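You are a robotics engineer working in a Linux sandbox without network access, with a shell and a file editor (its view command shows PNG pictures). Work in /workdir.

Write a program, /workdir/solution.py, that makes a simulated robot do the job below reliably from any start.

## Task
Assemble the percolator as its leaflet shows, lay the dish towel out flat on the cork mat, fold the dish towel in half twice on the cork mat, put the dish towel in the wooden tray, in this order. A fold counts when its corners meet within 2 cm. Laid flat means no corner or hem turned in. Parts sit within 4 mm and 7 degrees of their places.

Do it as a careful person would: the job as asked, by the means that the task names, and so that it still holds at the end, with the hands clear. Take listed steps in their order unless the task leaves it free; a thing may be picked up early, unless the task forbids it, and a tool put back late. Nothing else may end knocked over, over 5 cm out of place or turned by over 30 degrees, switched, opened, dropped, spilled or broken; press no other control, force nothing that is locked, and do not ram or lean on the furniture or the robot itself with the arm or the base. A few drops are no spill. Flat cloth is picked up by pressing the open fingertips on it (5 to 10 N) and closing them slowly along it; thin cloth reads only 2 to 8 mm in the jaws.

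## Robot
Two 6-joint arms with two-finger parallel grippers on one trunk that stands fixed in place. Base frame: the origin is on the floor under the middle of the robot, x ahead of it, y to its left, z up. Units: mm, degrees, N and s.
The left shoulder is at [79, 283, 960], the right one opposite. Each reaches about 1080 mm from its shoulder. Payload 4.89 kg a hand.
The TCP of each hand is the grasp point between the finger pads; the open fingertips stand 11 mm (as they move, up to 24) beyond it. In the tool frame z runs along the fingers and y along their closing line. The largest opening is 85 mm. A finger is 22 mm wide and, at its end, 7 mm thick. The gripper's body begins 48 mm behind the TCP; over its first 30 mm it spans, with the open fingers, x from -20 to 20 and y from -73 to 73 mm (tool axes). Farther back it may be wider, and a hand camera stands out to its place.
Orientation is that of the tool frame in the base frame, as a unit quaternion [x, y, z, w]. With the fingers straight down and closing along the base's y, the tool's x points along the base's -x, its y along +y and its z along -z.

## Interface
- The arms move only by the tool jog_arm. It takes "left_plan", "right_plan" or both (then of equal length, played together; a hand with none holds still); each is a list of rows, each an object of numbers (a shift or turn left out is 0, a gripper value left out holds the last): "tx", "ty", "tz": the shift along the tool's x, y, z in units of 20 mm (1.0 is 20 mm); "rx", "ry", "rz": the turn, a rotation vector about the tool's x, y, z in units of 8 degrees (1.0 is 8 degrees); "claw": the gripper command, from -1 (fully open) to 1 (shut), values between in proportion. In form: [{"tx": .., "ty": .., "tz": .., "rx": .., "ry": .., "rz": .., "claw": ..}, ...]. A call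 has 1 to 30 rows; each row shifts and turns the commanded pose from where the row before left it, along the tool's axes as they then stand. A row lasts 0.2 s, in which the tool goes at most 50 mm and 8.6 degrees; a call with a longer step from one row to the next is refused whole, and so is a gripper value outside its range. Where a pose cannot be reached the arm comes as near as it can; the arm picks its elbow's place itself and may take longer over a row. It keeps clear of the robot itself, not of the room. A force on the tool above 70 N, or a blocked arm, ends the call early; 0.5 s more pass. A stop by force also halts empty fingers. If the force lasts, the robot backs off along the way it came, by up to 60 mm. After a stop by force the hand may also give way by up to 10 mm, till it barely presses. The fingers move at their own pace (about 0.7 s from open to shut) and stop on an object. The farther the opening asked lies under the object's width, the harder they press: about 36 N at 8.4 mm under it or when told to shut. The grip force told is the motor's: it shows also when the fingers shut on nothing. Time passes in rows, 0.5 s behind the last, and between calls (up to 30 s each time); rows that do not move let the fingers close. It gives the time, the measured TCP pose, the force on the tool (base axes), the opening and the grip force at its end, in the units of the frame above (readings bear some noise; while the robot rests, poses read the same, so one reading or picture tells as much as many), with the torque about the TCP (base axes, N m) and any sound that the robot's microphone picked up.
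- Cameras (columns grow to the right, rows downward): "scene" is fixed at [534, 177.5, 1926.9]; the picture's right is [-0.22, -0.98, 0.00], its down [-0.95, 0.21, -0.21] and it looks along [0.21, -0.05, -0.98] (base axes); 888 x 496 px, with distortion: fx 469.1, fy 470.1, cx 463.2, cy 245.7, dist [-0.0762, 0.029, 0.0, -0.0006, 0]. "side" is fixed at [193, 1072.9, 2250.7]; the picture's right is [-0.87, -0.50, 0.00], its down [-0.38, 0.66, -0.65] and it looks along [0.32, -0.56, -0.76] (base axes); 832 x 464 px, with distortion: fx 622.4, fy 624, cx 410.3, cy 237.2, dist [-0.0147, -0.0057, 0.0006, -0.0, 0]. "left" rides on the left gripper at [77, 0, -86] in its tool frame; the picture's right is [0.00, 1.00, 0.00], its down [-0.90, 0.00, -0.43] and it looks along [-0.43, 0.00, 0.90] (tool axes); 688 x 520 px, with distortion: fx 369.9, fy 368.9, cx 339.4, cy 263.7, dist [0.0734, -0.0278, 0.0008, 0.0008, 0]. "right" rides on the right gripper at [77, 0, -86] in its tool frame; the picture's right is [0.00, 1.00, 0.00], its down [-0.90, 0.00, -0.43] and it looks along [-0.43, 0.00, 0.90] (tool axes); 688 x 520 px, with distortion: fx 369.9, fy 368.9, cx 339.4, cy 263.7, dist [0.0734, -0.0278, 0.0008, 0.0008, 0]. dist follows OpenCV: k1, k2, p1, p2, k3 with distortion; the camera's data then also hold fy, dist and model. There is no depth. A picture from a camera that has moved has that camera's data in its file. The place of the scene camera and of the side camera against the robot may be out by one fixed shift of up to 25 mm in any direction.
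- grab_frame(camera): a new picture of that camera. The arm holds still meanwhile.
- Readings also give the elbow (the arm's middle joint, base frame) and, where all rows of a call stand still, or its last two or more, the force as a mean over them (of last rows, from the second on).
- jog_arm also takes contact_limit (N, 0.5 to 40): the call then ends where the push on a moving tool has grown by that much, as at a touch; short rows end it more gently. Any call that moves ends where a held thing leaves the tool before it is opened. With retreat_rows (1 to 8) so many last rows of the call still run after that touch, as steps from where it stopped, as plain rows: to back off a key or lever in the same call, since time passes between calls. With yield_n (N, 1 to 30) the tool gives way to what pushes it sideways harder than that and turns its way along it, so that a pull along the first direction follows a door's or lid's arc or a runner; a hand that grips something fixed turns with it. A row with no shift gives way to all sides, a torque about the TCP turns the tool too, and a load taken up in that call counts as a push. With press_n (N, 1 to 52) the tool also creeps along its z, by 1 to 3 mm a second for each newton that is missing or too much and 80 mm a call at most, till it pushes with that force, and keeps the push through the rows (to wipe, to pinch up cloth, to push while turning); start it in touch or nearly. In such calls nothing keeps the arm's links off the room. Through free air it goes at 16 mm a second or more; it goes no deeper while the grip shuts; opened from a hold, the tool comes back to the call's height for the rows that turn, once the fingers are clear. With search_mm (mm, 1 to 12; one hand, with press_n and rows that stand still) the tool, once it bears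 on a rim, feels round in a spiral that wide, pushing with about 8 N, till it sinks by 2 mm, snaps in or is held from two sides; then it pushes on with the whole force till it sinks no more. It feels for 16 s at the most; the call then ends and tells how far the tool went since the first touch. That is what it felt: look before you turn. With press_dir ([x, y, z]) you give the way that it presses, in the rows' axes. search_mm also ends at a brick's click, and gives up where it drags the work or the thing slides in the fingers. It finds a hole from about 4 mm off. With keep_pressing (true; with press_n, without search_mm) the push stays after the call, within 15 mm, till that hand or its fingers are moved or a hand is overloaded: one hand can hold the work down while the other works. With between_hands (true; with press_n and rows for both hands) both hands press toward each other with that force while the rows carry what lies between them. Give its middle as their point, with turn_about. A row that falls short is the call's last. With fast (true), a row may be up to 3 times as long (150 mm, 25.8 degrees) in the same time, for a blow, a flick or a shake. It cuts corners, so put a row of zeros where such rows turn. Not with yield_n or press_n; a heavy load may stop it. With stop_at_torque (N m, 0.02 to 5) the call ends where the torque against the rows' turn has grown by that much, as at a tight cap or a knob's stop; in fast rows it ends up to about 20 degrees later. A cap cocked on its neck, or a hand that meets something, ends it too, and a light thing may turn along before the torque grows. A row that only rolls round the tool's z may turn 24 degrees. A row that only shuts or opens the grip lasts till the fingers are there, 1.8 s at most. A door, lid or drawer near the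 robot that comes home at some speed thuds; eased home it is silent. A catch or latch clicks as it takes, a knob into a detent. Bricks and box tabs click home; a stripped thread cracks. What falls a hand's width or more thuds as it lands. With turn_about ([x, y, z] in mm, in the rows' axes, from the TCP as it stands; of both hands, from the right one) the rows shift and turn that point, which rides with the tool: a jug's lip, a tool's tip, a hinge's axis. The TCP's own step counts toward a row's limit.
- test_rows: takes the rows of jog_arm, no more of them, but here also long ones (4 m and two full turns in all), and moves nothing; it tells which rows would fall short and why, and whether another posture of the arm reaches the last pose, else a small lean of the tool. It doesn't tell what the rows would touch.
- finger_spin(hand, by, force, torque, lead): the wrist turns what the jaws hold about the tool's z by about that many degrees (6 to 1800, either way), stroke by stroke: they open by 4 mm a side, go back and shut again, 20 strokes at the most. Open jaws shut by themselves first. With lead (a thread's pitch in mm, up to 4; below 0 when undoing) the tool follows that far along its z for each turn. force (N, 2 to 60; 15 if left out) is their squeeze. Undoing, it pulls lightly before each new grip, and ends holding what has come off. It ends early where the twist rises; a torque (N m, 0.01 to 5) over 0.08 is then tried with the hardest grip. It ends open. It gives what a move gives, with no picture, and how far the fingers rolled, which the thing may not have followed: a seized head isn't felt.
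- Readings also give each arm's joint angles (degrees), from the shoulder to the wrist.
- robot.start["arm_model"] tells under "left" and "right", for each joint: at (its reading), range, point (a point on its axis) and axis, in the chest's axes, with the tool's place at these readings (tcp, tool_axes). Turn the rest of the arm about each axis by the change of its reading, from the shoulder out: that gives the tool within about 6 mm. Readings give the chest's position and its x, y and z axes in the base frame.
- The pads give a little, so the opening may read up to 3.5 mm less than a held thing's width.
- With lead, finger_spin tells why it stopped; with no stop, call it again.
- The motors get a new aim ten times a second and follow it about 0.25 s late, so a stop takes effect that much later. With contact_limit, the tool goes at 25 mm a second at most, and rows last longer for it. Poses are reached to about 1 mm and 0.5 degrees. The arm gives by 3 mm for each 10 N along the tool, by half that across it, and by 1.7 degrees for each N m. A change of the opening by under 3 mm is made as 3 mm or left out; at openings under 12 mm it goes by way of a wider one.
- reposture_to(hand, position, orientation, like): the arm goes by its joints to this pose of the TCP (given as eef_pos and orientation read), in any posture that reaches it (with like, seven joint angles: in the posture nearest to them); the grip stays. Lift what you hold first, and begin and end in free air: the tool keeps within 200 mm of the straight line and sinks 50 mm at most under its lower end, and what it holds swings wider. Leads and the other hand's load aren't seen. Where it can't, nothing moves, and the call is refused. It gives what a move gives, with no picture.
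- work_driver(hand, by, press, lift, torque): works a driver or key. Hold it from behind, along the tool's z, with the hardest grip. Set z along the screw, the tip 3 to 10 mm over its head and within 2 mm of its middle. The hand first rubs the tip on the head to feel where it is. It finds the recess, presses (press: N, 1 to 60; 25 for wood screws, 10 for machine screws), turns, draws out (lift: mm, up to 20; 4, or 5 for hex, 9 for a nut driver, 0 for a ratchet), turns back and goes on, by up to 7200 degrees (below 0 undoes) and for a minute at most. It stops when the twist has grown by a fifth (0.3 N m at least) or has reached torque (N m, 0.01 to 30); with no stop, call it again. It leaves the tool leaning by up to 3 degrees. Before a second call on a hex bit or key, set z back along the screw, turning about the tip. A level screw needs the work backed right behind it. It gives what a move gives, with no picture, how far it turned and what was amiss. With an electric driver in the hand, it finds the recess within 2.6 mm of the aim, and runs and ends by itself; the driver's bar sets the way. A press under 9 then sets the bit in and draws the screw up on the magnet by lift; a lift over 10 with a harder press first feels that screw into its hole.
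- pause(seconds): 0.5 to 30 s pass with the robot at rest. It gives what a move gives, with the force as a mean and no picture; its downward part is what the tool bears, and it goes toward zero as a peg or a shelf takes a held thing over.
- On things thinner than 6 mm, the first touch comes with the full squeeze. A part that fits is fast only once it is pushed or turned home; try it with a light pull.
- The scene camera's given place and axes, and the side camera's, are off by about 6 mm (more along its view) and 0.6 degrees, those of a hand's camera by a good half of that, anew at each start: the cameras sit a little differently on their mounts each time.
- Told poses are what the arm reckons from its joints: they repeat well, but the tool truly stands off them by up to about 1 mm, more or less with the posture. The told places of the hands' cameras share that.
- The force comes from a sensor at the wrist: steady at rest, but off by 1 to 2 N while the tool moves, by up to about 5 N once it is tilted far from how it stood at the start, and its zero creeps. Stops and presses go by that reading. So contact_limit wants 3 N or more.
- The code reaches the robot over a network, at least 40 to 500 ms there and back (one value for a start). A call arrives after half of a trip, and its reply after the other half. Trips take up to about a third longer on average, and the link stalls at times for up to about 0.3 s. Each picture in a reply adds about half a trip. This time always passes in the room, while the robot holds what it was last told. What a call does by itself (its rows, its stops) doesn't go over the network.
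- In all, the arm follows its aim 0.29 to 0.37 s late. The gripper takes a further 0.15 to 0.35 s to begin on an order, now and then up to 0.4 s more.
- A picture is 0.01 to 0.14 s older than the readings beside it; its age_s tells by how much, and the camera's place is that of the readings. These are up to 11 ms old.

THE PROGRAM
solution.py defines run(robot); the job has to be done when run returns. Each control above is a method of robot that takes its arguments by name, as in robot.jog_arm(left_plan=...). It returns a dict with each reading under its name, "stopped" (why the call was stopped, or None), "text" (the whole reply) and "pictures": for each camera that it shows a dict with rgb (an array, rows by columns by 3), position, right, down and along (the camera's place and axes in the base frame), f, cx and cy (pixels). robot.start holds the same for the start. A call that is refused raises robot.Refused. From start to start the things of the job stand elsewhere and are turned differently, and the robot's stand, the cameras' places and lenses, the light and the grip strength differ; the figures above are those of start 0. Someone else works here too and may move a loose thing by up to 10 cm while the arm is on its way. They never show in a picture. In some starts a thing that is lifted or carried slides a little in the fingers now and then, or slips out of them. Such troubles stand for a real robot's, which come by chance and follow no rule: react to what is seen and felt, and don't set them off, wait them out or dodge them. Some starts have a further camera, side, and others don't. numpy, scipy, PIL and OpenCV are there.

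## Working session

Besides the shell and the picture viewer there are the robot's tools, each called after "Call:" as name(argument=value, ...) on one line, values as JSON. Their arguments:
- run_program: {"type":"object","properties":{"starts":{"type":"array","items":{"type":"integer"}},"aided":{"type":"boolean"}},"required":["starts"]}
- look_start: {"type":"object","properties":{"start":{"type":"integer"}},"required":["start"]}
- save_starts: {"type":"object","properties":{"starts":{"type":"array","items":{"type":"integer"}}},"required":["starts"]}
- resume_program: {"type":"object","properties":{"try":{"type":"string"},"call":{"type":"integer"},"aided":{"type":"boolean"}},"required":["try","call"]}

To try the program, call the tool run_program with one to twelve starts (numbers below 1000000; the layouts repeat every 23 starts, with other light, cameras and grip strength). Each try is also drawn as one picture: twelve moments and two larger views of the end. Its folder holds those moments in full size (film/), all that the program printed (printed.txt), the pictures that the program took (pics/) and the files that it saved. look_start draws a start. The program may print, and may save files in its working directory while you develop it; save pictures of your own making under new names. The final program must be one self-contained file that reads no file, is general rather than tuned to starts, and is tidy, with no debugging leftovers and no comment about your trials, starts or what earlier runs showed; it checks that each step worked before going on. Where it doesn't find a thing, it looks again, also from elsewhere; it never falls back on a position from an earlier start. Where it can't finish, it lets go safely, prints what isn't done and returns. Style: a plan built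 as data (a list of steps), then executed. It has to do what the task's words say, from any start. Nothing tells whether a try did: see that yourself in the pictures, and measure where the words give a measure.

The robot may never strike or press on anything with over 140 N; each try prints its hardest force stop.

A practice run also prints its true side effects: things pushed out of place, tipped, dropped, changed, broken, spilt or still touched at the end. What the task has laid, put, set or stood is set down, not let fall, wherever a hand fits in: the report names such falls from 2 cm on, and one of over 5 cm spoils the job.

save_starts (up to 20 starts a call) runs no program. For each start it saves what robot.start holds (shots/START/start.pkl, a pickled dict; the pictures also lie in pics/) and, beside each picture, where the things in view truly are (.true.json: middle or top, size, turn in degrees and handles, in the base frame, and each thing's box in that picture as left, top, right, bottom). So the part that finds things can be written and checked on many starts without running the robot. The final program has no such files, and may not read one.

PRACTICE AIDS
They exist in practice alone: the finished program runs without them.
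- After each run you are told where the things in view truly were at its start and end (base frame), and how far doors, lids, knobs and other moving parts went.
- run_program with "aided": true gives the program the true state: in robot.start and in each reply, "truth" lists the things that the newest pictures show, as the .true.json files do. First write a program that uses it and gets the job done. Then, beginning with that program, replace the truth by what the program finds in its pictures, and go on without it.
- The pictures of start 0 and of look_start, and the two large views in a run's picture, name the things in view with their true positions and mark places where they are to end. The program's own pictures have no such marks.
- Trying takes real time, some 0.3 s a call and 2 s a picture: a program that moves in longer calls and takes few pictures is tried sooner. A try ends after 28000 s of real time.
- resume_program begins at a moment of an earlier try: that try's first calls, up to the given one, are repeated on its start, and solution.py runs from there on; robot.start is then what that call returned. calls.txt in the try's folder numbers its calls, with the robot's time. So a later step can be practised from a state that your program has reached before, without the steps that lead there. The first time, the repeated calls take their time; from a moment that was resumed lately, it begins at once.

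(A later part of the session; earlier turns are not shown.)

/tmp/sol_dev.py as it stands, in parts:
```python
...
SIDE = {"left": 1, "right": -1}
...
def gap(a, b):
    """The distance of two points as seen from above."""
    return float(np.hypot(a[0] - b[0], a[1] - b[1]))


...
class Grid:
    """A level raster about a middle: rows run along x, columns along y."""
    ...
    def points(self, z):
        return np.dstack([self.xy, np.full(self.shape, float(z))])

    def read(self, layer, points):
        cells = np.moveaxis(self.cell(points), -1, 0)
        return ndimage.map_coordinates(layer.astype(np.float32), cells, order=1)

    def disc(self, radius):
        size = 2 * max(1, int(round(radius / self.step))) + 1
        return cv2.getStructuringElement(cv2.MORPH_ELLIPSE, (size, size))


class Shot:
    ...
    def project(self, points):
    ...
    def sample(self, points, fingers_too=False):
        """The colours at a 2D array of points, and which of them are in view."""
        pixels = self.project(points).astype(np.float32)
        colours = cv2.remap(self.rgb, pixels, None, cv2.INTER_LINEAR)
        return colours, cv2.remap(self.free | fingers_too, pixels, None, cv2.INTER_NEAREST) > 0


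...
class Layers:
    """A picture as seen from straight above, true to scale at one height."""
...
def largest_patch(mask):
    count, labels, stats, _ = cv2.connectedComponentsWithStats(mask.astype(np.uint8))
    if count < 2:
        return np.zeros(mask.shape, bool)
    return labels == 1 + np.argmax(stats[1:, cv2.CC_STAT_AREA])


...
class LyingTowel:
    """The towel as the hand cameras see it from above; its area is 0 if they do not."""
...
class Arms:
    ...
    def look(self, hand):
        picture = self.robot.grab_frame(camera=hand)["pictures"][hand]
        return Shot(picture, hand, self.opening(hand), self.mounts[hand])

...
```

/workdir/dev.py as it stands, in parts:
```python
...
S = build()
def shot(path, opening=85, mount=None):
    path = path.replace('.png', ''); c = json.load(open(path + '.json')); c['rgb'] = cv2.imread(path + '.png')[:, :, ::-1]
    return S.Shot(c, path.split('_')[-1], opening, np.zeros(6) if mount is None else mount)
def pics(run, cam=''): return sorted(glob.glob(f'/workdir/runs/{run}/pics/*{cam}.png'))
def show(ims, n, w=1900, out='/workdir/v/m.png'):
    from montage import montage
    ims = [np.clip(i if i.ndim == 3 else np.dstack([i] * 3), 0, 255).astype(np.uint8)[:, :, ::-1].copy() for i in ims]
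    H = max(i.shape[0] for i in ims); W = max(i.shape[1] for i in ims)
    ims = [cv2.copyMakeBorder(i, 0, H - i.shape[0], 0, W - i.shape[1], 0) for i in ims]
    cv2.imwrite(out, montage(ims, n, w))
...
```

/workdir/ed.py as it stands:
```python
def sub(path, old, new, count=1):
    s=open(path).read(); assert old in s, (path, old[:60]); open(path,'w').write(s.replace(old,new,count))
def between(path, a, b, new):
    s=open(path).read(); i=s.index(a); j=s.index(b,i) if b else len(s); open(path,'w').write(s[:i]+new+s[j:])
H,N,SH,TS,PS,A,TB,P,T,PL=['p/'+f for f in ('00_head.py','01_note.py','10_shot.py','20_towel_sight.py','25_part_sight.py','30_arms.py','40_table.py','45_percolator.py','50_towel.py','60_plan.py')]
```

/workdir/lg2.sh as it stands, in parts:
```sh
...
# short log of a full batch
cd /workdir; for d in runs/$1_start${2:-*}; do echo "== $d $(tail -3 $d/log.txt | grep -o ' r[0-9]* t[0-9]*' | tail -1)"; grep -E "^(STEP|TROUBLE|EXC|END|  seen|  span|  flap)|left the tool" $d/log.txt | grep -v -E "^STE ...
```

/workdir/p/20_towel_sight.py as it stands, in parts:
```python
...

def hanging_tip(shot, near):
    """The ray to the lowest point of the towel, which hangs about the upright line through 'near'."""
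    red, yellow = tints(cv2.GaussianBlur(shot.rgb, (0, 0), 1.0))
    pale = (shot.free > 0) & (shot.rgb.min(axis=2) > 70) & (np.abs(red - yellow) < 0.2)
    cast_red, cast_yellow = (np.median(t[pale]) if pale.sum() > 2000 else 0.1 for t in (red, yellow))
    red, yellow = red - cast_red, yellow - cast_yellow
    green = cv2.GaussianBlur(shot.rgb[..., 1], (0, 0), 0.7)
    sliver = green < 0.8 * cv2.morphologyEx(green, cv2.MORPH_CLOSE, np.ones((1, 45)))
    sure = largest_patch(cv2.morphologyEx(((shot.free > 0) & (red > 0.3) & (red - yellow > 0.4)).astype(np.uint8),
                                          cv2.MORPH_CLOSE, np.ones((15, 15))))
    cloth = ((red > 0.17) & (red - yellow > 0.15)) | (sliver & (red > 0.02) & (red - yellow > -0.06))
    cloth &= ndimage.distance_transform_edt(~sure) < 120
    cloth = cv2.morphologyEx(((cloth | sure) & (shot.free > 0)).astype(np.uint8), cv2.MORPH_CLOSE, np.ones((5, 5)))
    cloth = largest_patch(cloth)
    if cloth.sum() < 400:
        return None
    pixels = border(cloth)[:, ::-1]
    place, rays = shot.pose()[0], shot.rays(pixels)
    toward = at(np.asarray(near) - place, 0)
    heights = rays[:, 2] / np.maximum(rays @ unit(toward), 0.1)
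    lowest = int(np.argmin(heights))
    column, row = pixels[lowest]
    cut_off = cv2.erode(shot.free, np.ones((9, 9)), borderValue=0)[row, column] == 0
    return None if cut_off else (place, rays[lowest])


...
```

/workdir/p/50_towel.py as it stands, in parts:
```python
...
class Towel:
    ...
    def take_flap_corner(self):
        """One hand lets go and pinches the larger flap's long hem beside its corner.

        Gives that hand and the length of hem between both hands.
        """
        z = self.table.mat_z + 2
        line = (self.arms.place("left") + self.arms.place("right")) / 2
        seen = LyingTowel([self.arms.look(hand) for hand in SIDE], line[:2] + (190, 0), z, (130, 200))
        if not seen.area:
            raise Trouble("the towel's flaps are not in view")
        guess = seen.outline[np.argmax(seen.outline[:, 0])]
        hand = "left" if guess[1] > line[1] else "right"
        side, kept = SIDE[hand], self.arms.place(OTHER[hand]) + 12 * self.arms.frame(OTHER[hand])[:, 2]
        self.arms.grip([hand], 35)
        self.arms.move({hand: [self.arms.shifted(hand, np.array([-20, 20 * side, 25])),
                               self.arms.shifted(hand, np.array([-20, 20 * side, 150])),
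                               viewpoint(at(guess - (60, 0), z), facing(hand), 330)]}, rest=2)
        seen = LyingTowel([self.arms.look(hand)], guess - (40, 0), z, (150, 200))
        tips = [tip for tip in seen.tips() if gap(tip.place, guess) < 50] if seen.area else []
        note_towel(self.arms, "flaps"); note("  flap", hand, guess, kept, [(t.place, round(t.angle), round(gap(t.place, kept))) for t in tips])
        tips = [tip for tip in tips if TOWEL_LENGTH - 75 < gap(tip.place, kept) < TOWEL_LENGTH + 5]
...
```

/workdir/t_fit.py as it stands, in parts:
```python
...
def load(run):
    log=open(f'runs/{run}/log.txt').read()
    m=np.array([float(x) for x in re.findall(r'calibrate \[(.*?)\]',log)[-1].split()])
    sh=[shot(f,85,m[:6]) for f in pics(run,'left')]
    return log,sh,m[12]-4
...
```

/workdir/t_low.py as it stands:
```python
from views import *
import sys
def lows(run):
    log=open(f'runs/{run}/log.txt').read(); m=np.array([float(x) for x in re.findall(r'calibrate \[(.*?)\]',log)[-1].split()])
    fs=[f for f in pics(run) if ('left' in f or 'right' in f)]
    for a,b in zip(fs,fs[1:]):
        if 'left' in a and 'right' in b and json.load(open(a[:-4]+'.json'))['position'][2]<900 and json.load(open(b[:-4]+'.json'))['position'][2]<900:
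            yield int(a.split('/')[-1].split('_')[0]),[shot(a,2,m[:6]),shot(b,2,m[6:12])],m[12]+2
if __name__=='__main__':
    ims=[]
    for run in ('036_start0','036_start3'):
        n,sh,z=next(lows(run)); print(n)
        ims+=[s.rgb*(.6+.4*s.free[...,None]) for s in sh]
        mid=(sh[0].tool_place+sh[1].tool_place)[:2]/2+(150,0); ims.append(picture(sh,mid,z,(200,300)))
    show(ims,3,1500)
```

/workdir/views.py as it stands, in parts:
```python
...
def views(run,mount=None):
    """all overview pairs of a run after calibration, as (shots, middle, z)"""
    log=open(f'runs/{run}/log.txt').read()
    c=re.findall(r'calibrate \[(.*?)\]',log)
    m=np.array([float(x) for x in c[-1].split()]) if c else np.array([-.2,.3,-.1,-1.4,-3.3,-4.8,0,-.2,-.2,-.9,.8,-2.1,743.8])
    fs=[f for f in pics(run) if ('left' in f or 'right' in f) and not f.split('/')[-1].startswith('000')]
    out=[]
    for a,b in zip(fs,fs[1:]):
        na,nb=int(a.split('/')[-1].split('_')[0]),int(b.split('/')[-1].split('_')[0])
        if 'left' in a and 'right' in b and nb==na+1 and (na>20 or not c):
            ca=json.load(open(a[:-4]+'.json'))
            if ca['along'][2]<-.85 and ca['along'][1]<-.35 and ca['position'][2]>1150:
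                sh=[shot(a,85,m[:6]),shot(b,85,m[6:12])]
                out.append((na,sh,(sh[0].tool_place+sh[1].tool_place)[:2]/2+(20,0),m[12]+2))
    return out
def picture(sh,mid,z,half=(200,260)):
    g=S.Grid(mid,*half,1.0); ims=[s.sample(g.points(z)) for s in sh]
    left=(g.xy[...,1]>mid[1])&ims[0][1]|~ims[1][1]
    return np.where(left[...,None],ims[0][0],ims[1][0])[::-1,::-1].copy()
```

View /workdir/v/m.png

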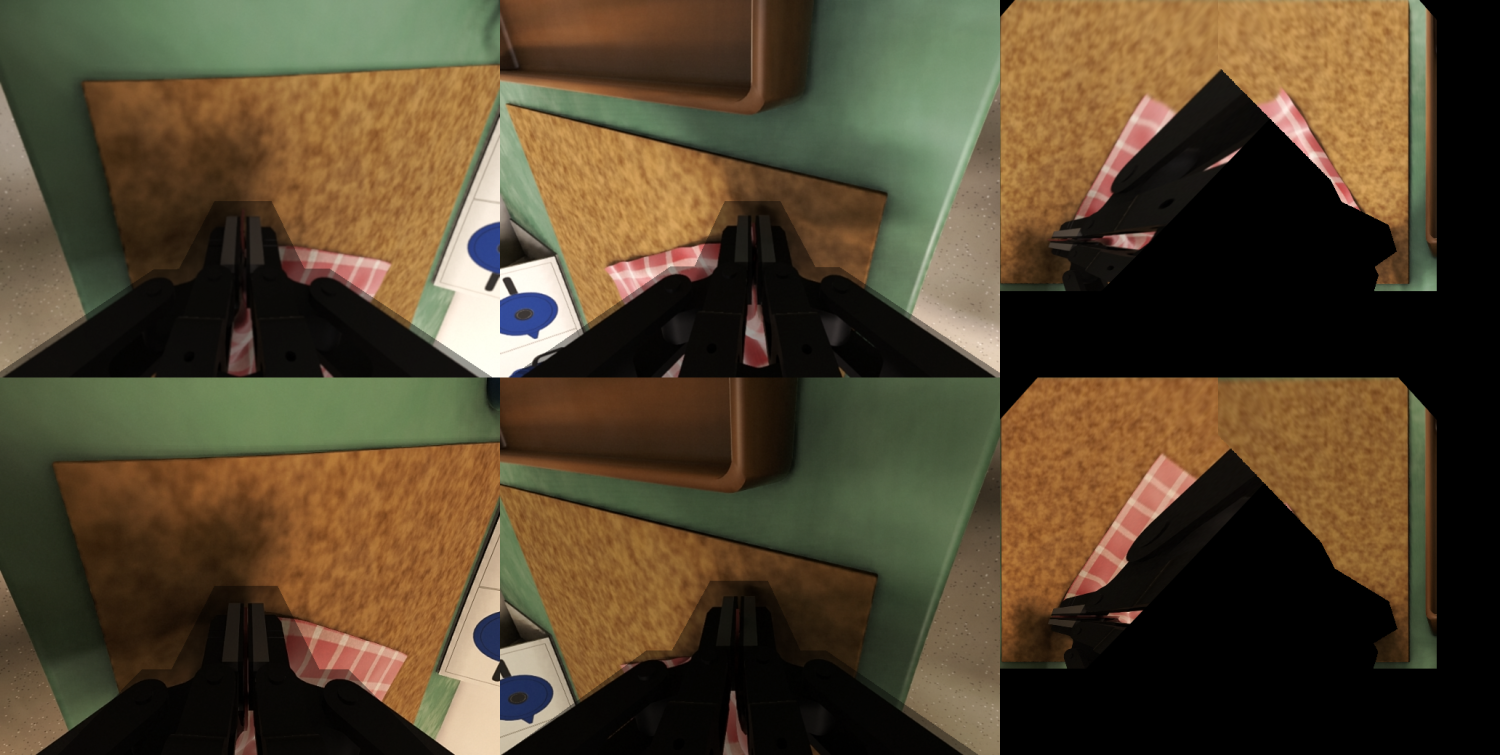

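```bash
cd /workdir && python3 - <<'E'
from ed import *
sub(TS,'def hanging_tip(','''def farthest_cloth(shot, grid, z):
    """The cloth farthest from the robot in a grazing view, in which it looks pale; None if there is none."""
    view = Layers(shot, grid, z)
    pale = view.seen & ~view.green & (view.yellow < -0.27) & (view.red > -0.3)
    cloth = largest_patch(cv2.morphologyEx(pale.astype(np.uint8), cv2.MORPH_OPEN, grid.disc(3)))
    return grid.xy[cloth][-1] if cloth.sum() * grid.step ** 2 > 300 else None


def hanging_tip(''')
between(T,'        seen = LyingTowel([self.arms.look(hand) for hand in SIDE], line','        side, kept = ','''        grid = Grid(line + (190, 0, 0), 130, 210, 1.5)
        ends = {hand: farthest_cloth(self.arms.look(hand), grid, z) for hand in SIDE}
        hand = max(SIDE, key=lambda hand: 0 if ends[hand] is None else ends[hand][0])
        guess = line[:2] + (240, 85 * SIDE[hand]) if ends[hand] is None else ends[hand]
''')
E
cat > t_low2.py <<'E'
from t_low import *
import ast
ims=[]
for run in sorted(glob.glob('runs/036_*')):
    run=run[5:]; L=open(f'runs/{run}/log.txt').read().split('\n')
    C=[np.array(ast.literal_eval(L[i-1].split()[2])) for i,l in enumerate(L) if 'flaps are not' in l]
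    out=[]
    for (n,sh,z),c in zip(lows(run),C):
        line=(sh[0].tool_place+sh[1].tool_place)/2; g=S.Grid(line+(190,0,0),130,210,1.5)
        e=[S.farthest_cloth(s,g,z) for s in sh]; k=max((0,1),key=lambda k:0 if e[k] is None else e[k][0])
        far=c[np.argsort(-c[:,0])[:2]]
        ok=(far[0][1]>line[1])==(k==0)
        out.append('%d/%d %s%s'%(far[0][0]-line[0],far[1][0]-line[0],'' if ok else 'X','none' if e[k] is None else 'e%d'%min(S.gap(e[k],f) for f in far)))
    print(run[-7:],' | '.join(out))
E
python3 t_low2.py; for d in runs/036_*; do echo $d $(grep -E "^  span" $d/log.txt | cut -c8-10) slips $(grep -c "left the tool" $d/log.txt); done | cut -c6-
```

```text
_start0 221/216 e5 | 184/182 e6 | 211/204 e3 | 216/168 e6 | 214/189 e5 | 223/191 e6 | 224/198 e5 | 229/193 e4 | 219/181 e7
_start1 233/205 e8 | 176/150 e1 | 198/171 e27 | 192/183 e12 | 204/195 e26 | 178/165 e30 | 164/66 e24 | 213/196 e26 | 165/150 e20
start10 233/144 e5 | 235/221 e4 | 190/158 e5 | 237/202 e3 | 237/219 e6 | 208/180 e3 | 208/191 e6 | 115/94 none | 218/192 e1
start12 251/192 e17 | 176/151 none | 231/124 e9 | 213/181 e30 | 231/138 e8 | 229/168 e9 | 192/98 e25 | 194/188 e27 | 206/168 e27
start13 234/211 e2 | 260/204 e2 | 241/190 e3 | 237/166 e3 | 226/155 e4 | 219/184 e3 | 218/153 Xnone | 207/163 Xnone | 239/188 e4
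start14 218/154 e8 | 229/224 Xe21 | 227/225 Xe21 | 193/172 e8 | 232/216 e9 | 232/228 Xe26 | 221/198 e10 | 223/95 e11
start16 231/223 e20 | 250/161 e15 | 189/160 e10 | 189/38 e15 | 246/146 e13 | 188/150 e40 | 223/173 e31 | 96/49 e31 | 193/188 Xe40
_start3 240/178 e6 | 214/188 e8 | 243/194 e6 | 217/195 e6 | 246/199 e6 | 239/130 e3 | 235/207 e3 | 243/209 e25 | 231/230 e5
_start5 248/170 e3 | 252/147 e3 | 221/206 e13 | 260/198 e13 | 226/105 e2 | 224/190 e4 | 140/110 e15 | 239/198 e13 | 191/190 e14
_start7 169/144 e2 | 247/189 e3 | 189/147 e4 | 157/111 e5 | 200/185 e55 | 224/196 e2 | 245/179 e2 | 233/172 e7 | 230/81 e3
036_start0 339 458 424 440 401 451 413 456 399 453 416 477 413 444 410 457 408 455 slips 0
036_start1 402 454 418 452 413 459 408 450 390 447 409 461 405 450 410 462 400 450 slips 0
036_start10 217 458 403 462 424 446 428 461 409 451 419 440 403 451 408 451 400 450 slips 0
036_start12 316 458 434 454 418 461 415 451 404 437 412 458 417 455 419 443 395 388 393 470 slips 0
036_start13 377 462 419 457 401 457 415 452 399 458 422 451 401 462 415 450 396 464 slips 1
036_start14 334 446 397 411 452 421 465 417 463 428 452 416 465 423 455 422 465 409 slips 0
036_start16 332 459 414 401 464 420 458 404 469 424 488 414 454 394 471 403 430 404 447 slips 0
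036_start3 358 458 416 467 412 460 407 465 419 465 419 456 423 460 412 453 418 456 slips 0
036_start5 276 472 409 456 416 441 428 451 418 460 422 461 416 452 411 452 414 452 slips 0
036_start7 321 441 420 460 414 452 410 454 399 452 428 456 408 462 406 450 419 451 slips 0
```

```bash
cd /workdir && cat > t_flap.py <<'E'
from views import *
ims=[]
for s in (0,1,7,10,12,16):
    run='036_start%d'%s
    V=[v for v in views(run) if v[0]>150]
    for n,sh,mid,z in V[-8:][:7]:
        im=picture(sh,(770,mid[1]),z,(160,275)); cv2.putText(im,f'{s} {n}',(5,30),0,1.1,(255,255,0),2); ims.append(im)
show(ims,7,2000)
E
python3 t_flap.py
```

```text
(no output)
```

View /workdir/v/m.png

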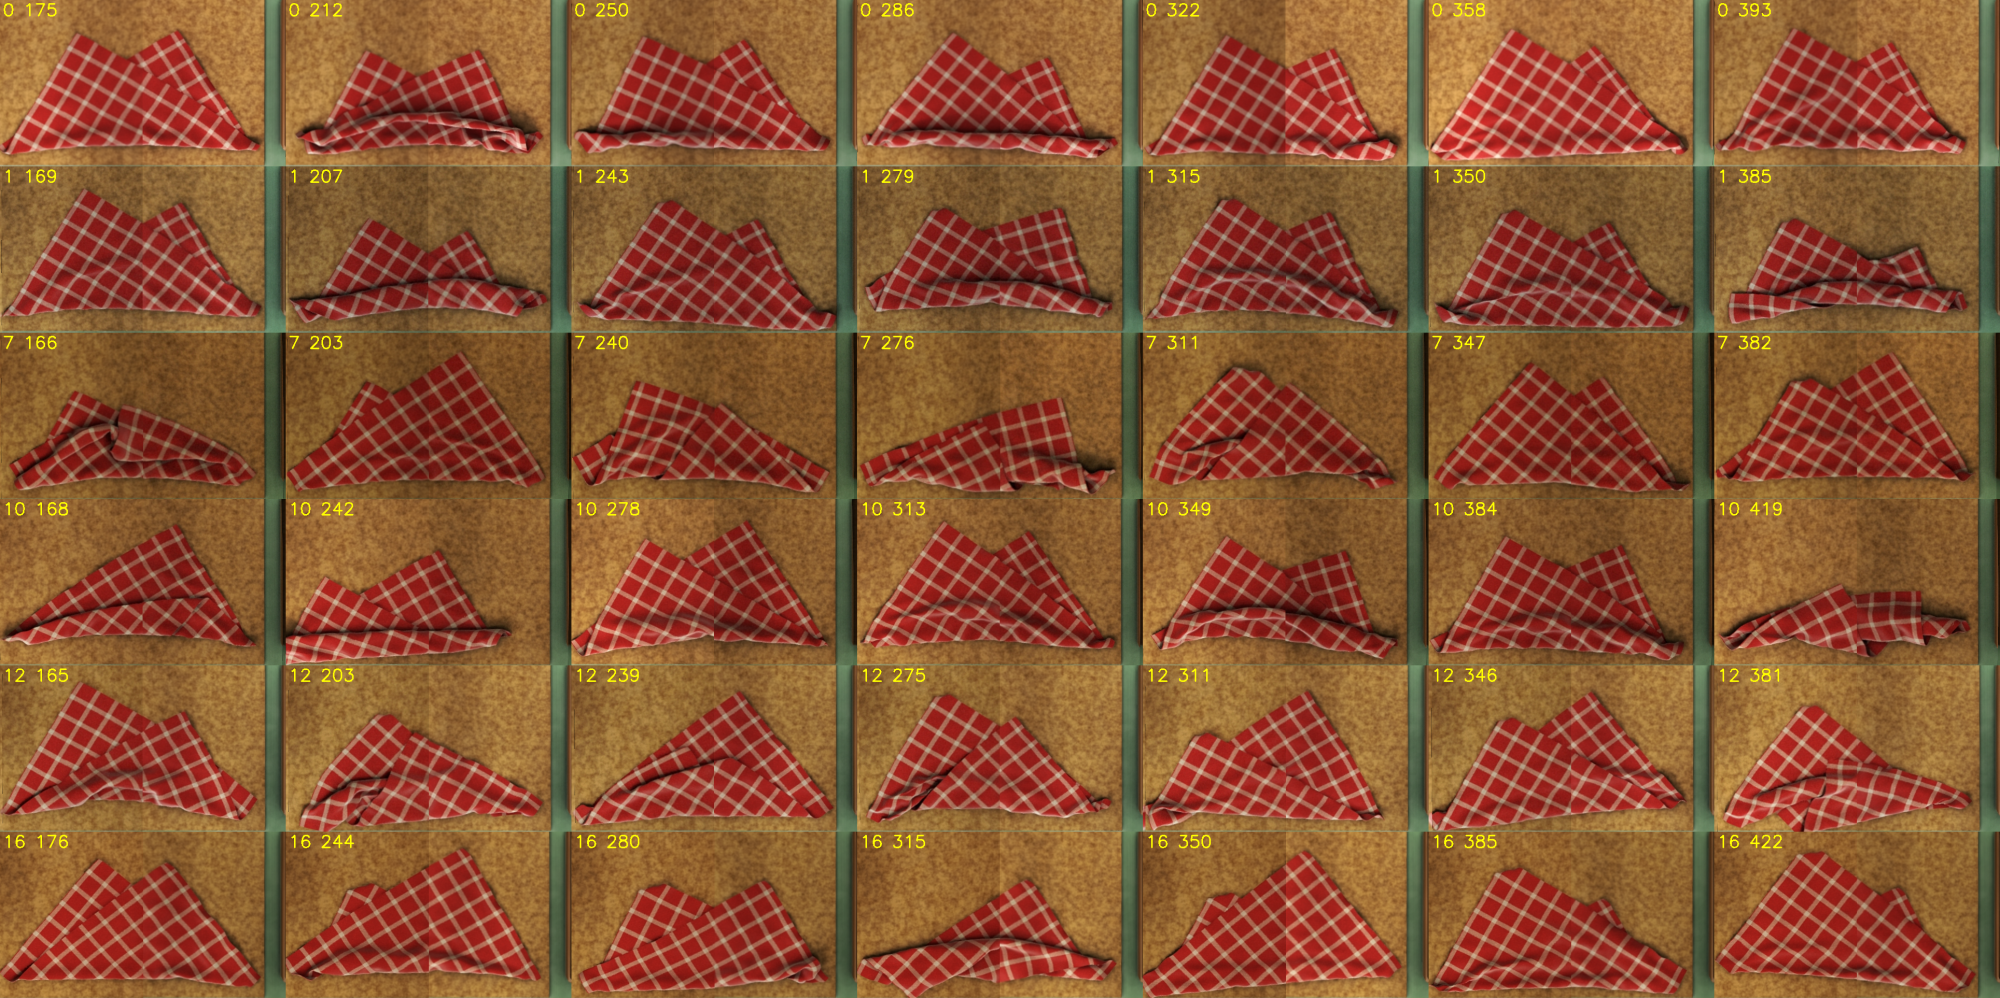

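```bash
cd /workdir && cat > t_flap2.py <<'E'
from views import *
import ast
ims=[]
for s,ns in ((16,(244,280,350,385,422)),(1,(243,315,385)),(12,(203,311,346)),(7,(311,347,382))):
    run='036_start%d'%s
    L=[l for l in open(f'runs/{run}/log.txt') if l.startswith('TOWEL view')]
    V=[v for v in views(run) if v[0]>100]
    for (n,sh,mid,z),l in zip(V[::-1],L[::-1]):
        if n not in ns: continue
        C=np.array(ast.literal_eval(l.split()[2])); far=np.argsort(-C[:,0])[:2]; k=far[np.argmax(C[far,1])]
        g=S.Grid(C[k],55,55,.35); im=sh[0].sample(g.points(z))[0][::-1,::-1].copy(); cv2.circle(im,(157,157),4,(0,255,0),1)
        cv2.putText(im,f'{s} {n} c{k} z{C[k][2]}',(5,20),0,.7,(255,255,0),2); ims.append(im)
show(ims,5,1570)
E
python3 t_flap2.py
```

```text
(no output)
```

View /workdir/v/m.png

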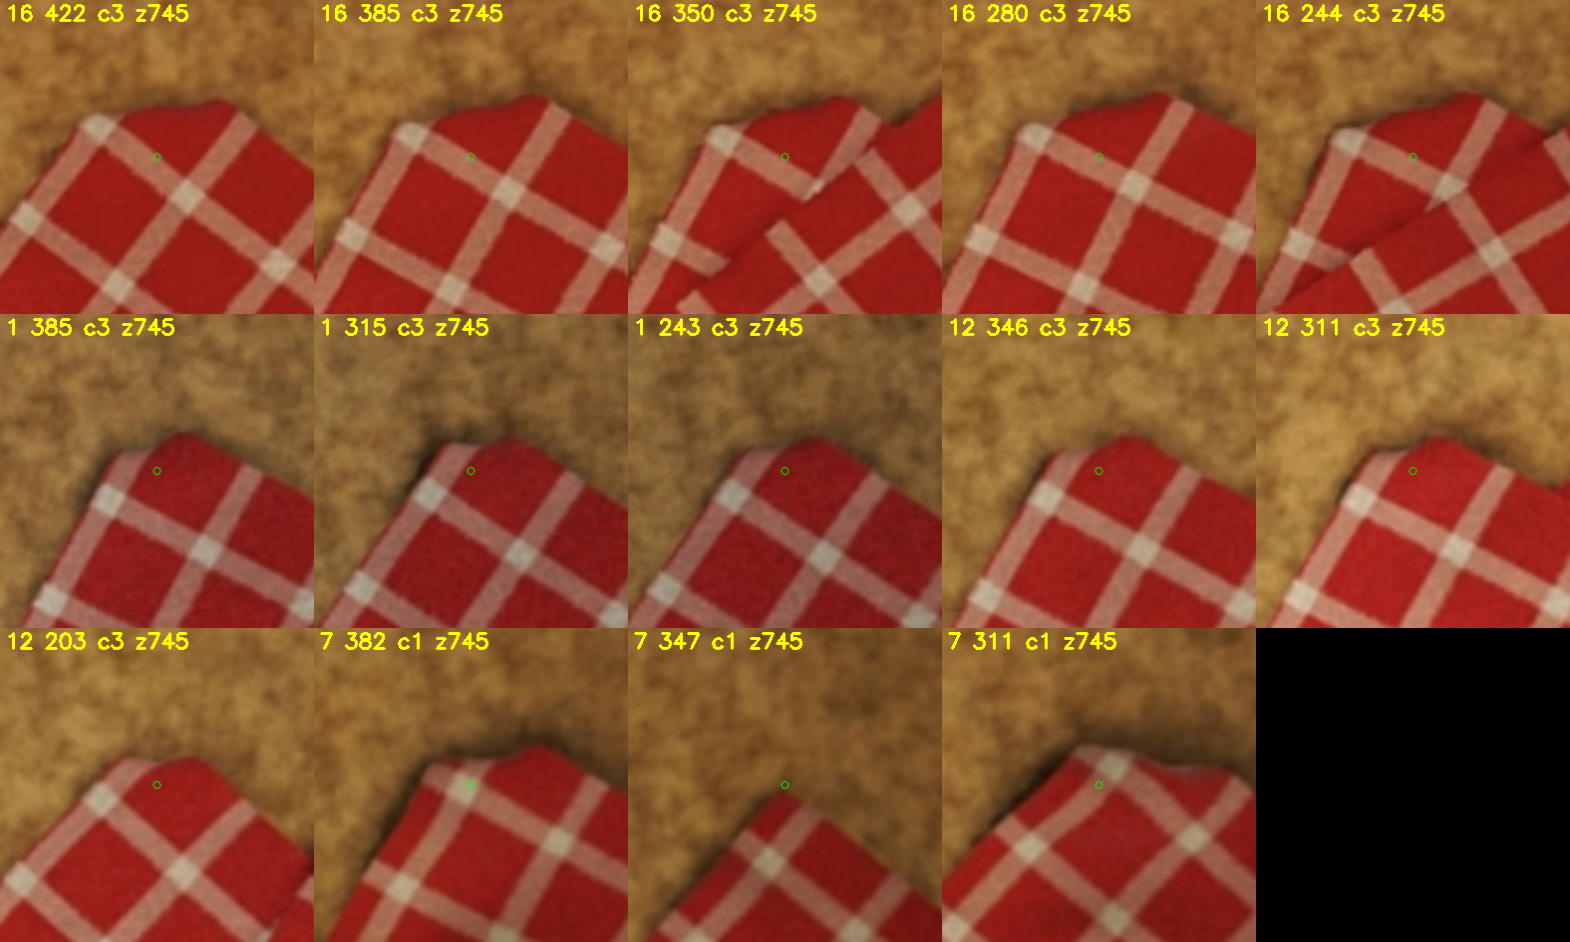

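```bash
cd /workdir && cat > t_c5.py <<'E'
from views import *
import ast
ims=[]
for s in (16,1,12):
    run='036_start%d'%s; log=open(f'runs/{run}/log.txt').read(); m=np.array([float(x) for x in re.findall(r'calibrate \[(.*?)\]',log)[-1].split()])
    H=[np.array(ast.literal_eval(l.split()[2]),float) for l in log.split('\n') if l.startswith('TOWEL hanging')]
    fs=[f for f in pics(run) if ('left' in f or 'right' in f) and abs(json.load(open(f[:-4]+'.json'))['along'][2])<.2]
    groups=[]
    for f in fs:
        n=int(f.split('/')[-1].split('_')[0])
        if groups and n-groups[-1][-1][0]<=3: groups[-1].append((n,f))
        else: groups.append([(n,f)])
    print(s,len(groups),len(H)); got=0
    for g,C in list(zip(groups,H))[5:]:
        for n,f in g:
            sh=shot(f,85,m[:6] if 'left' in f else m[6:12]); u,v=sh.project(C[3]).astype(int)
            if 45<u<640 and 45<v<470 and got<14:
                crop=sh.rgb[v-45:v+45,u-45:u+45]
                if (crop.min(axis=2)>200).mean()<.3: continue
                im=cv2.resize(crop,None,fx=2.6,fy=2.6,interpolation=cv2.INTER_CUBIC).clip(0,255); cv2.circle(im,(117,117),3,(0,255,0),1); cv2.putText(im,f'{s} {n}',(3,15),0,.6,(0,0,255),2); ims.append(im); got+=1
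show(ims[:32],8,1870)
E
python3 t_c5.py
```

```text
16 22 22
1 18 18
12 20 20
```

View /workdir/v/m.png

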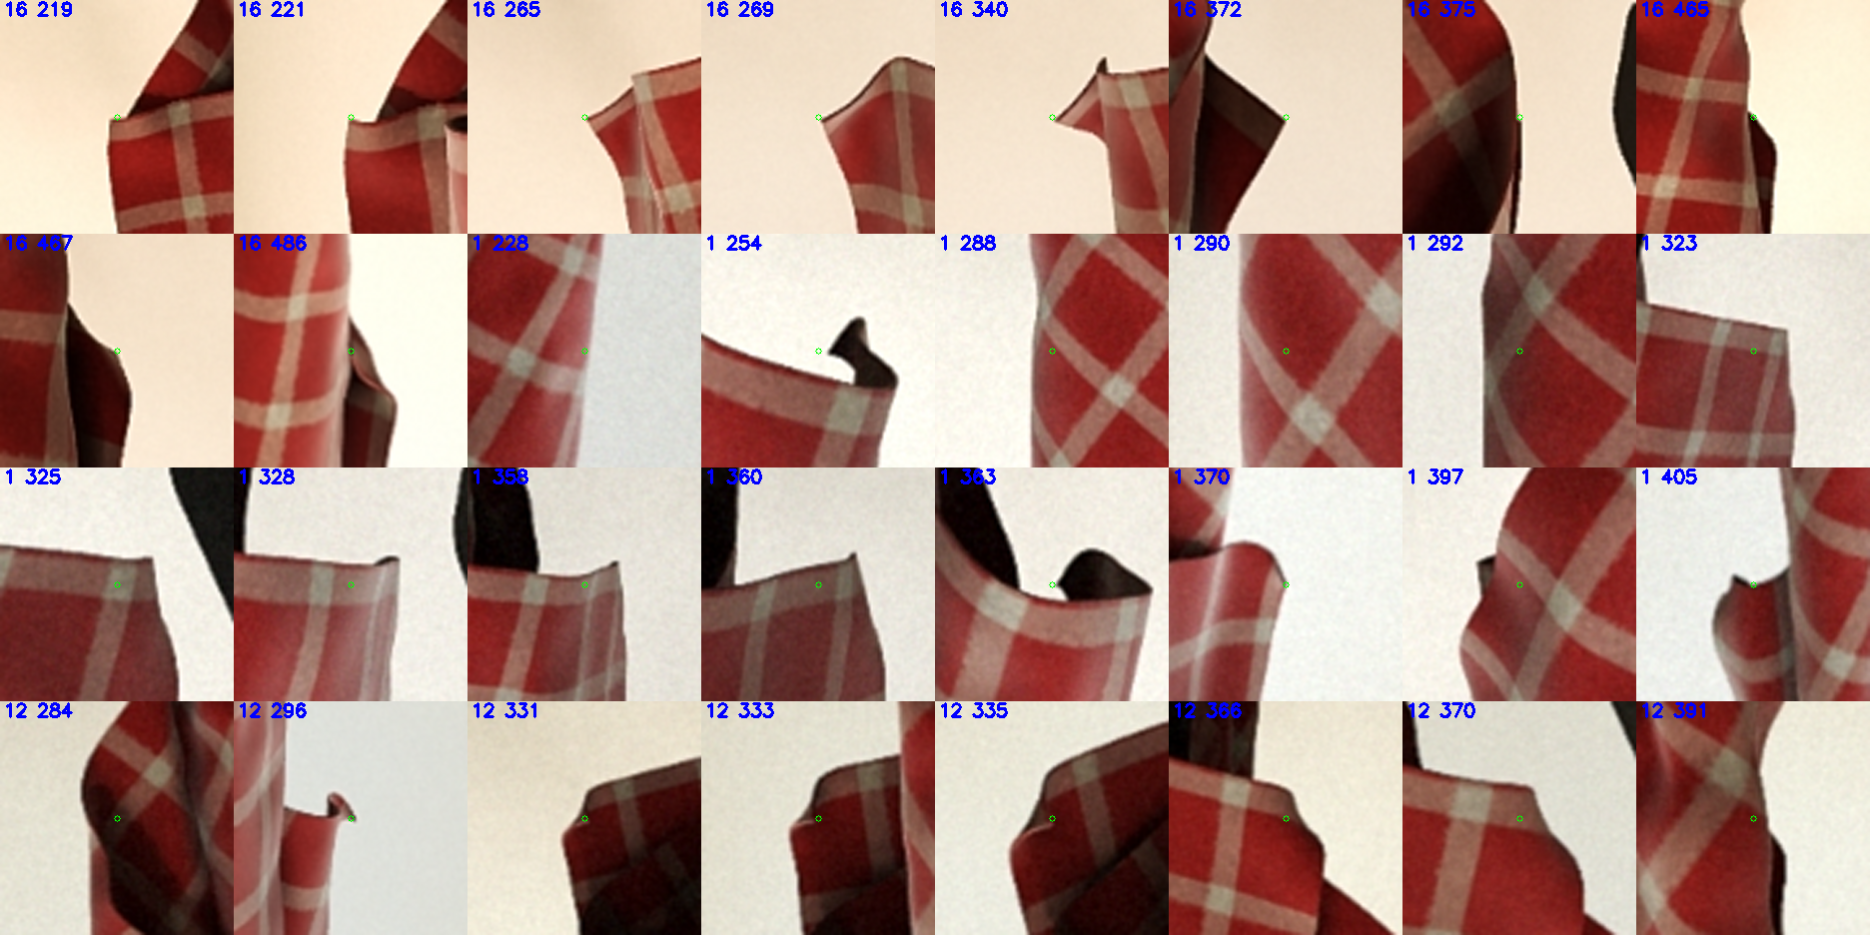

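```bash
cd /workdir && grep -H -E "left the tool|slipped" runs/*/log.txt | grep -v -E "runs/03[12]" | sed -E 's/runs\///; s/\/log.txt//; s/stopped in row [0-9]+ //; s/: what.*tool[^l]* l\[/ l[/' | cut -c1-170 | head -20; grep -B4 -A6 "left the tool" runs/036_start13/log.txt | cut -c1-170; grep -A12 "could not be gripped" -B22 runs/036_start14/log.txt | grep -E "tip|TOWEL|grip|TROUB" | cut -c1-150
```

```text
007_start20:44 move r596 t 81.1 (right hand): the held thing left the tool; the commanded pose is now th l:[659, 134, 775] F[2, -1, 0] w1.9 r:[660, -233, 774] F[1, 1, 0] 
008_start3:9 move r79 t 107.2 (left hand): the held thing left the tool; the commanded pose is now the  l:[828, 232, 834] F[-1, 0, 0] w0.0 r:[878, -151, 833] F[0, 0, 0] w
015_start19: . pinch r116 t36 (right hand): the held thing left the tool; the comma l[632,223,1044] w65.1 r[669,-146,766] w45.5
016_start19: . pinch r109 t37 (right hand): the held thing left the tool; the comma l[632,225,1043] w65.1 r[669,-146,765] w49.9
016_start22: . pinch r866 t184 (right hand): the held thing left the tool; the comma l[633,226,1045] w65.2 r[667,-337,766] w45.6
016_start22: . pinch r928 t220 (right hand): the held thing left the tool; the comma l[632,225,1045] w65.2 r[668,-337,765] w51.1
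016_start3: . pinch r1829 t546 (left hand): the held thing left the tool; the comman l[673,219,766] w41.7 r[633,-386,1045] w65.1
016_start6: . open_out r461 t89 (left hand): the held thing left the tool; the comma l[784,186,1094] w0.0 r[808,-95,1302] w1.9
016_start6:TROUBLE a move was stopped ((left hand): the held thing left the tool; the commanded pose is now the measured one)
017_start10: . pinch r83 t43 (right hand): the held thing left the tool; the comma l[632,324,1045] w65.1 r[739,27,768] w42.9
017_start13: . lay_by_hem r858 t268 (left hand): the held thing left the tool; the comma l[761,101,862] w0.0 r[762,-211,861] w1.9
017_start13:TROUBLE a move was stopped ((left hand): the held thing left the tool; the commanded pose is now the measured one)
017_start4: . lay_by_hem r398 t126 (right hand): the held thing left the tool; the comma l[833,54,865] w2.1 r[629,-234,867] w0.0
017_start4:TROUBLE a move was stopped ((right hand): the held thing left the tool; the commanded pose is now the measured one)
017_start7: . lay_by_hem r1796 t509 (right hand): the held thing left the tool; the comma l[698,167,838] w1.9 r[690,-189,837] w0.0
017_start7:TROUBLE a move was stopped ((right hand): the held thing left the tool; the commanded pose is now the measured one)
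018_start2: . experiment r803 t242 (right hand): the held thing left the tool; the comma l[640,400,1050] w84.8 r[763,0,827] w78.8
018_start2:<run_path>.Trouble: a move was stopped ((right hand): the held thing left the tool; the commanded pose is now the measured one)
036_start13: . pinch r2299 t698 (left hand): the held thing left the tool; the comman l[639,163,767] w33.2 r[632,-435,1044] w53.9
  near hem (0.0, [(array([ 657.5, -277.6]), 46), (array([867.5, -86.6]), 98)])
 . pick_up r2284 t692  l[639,163,894] w54.2 r[632,-435,1044] w53.9
 . pick_up r2285 t694  l[638,164,803] w54.2 r[632,-435,1044] w53.9
 . pick_up r2291 t696 stopped in row 2 (left hand): the force on the tool changed by as much l[639,163,764] w54.2 r[632,-435,1044] w53.9
 . pinch r2299 t698 stopped in row 5 (left hand): the held thing left the tool; the comman l[639,163,767] w33.2 r[632,-435,1044] w53.9
 . pinch r2334 t706  l[639,163,768] w4.7 r[632,-435,1044] w53.9
TOWEL held [[664,-279,757],[868,-81,749],[637,220,753],[800,86,747]] 0.46 775.0 spread 500
 . hang_up r2373 t713  l[782,-8,1496] w4.3 r[544,-176,1114] w53.9
TOWEL held [[773,-64,1071],[848,-9,1181],[821,37,1490],[807,-68,1313]] 0.08 1500.0 spread 434
 . lowest_corner r2380 t714  l[782,-8,1496] w4.3 r[545,-174,1114] w84.9
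 . lowest_corner r2392 t716  l[782,-8,1496] w4.3 r[673,-164,1102] w84.9
  tip [ 752.9 -146.  1033.7] miss 0.5 3
TOWEL hanging [[755,-147,1034],[835,-9,1125],[802,-42,1493],[788,-87,1245]] 0.08 1499.0 spread 473
 . grip r3281 t852  l[783,-50,1500] w2.5 r[748,-149,1049] w0.0
  tip [ 756.5 -145.9 1033. ] miss 1.0 3
TOWEL hanging [[755,-146,1034],[835,-9,1125],[802,-42,1493],[788,-86,1245]] 0.08 1499.0 spread 473
 . grip r3348 t866  l[783,-50,1500] w2.5 r[751,-149,1049] w0.0
  tip [ 753.9 -146.  1032.5] miss 1.1 3
TOWEL hanging [[754,-145,1033],[836,-10,1125],[802,-42,1493],[787,-86,1245]] 0.08 1499.0 spread 474
 . grip r3409 t880  l[783,-50,1500] w2.5 r[749,-149,1049] w0.0
TROUBLE the hanging corner could not be gripped
TROUBLE2 the left hand cannot reach [ 842.   -6. 1500.]
```

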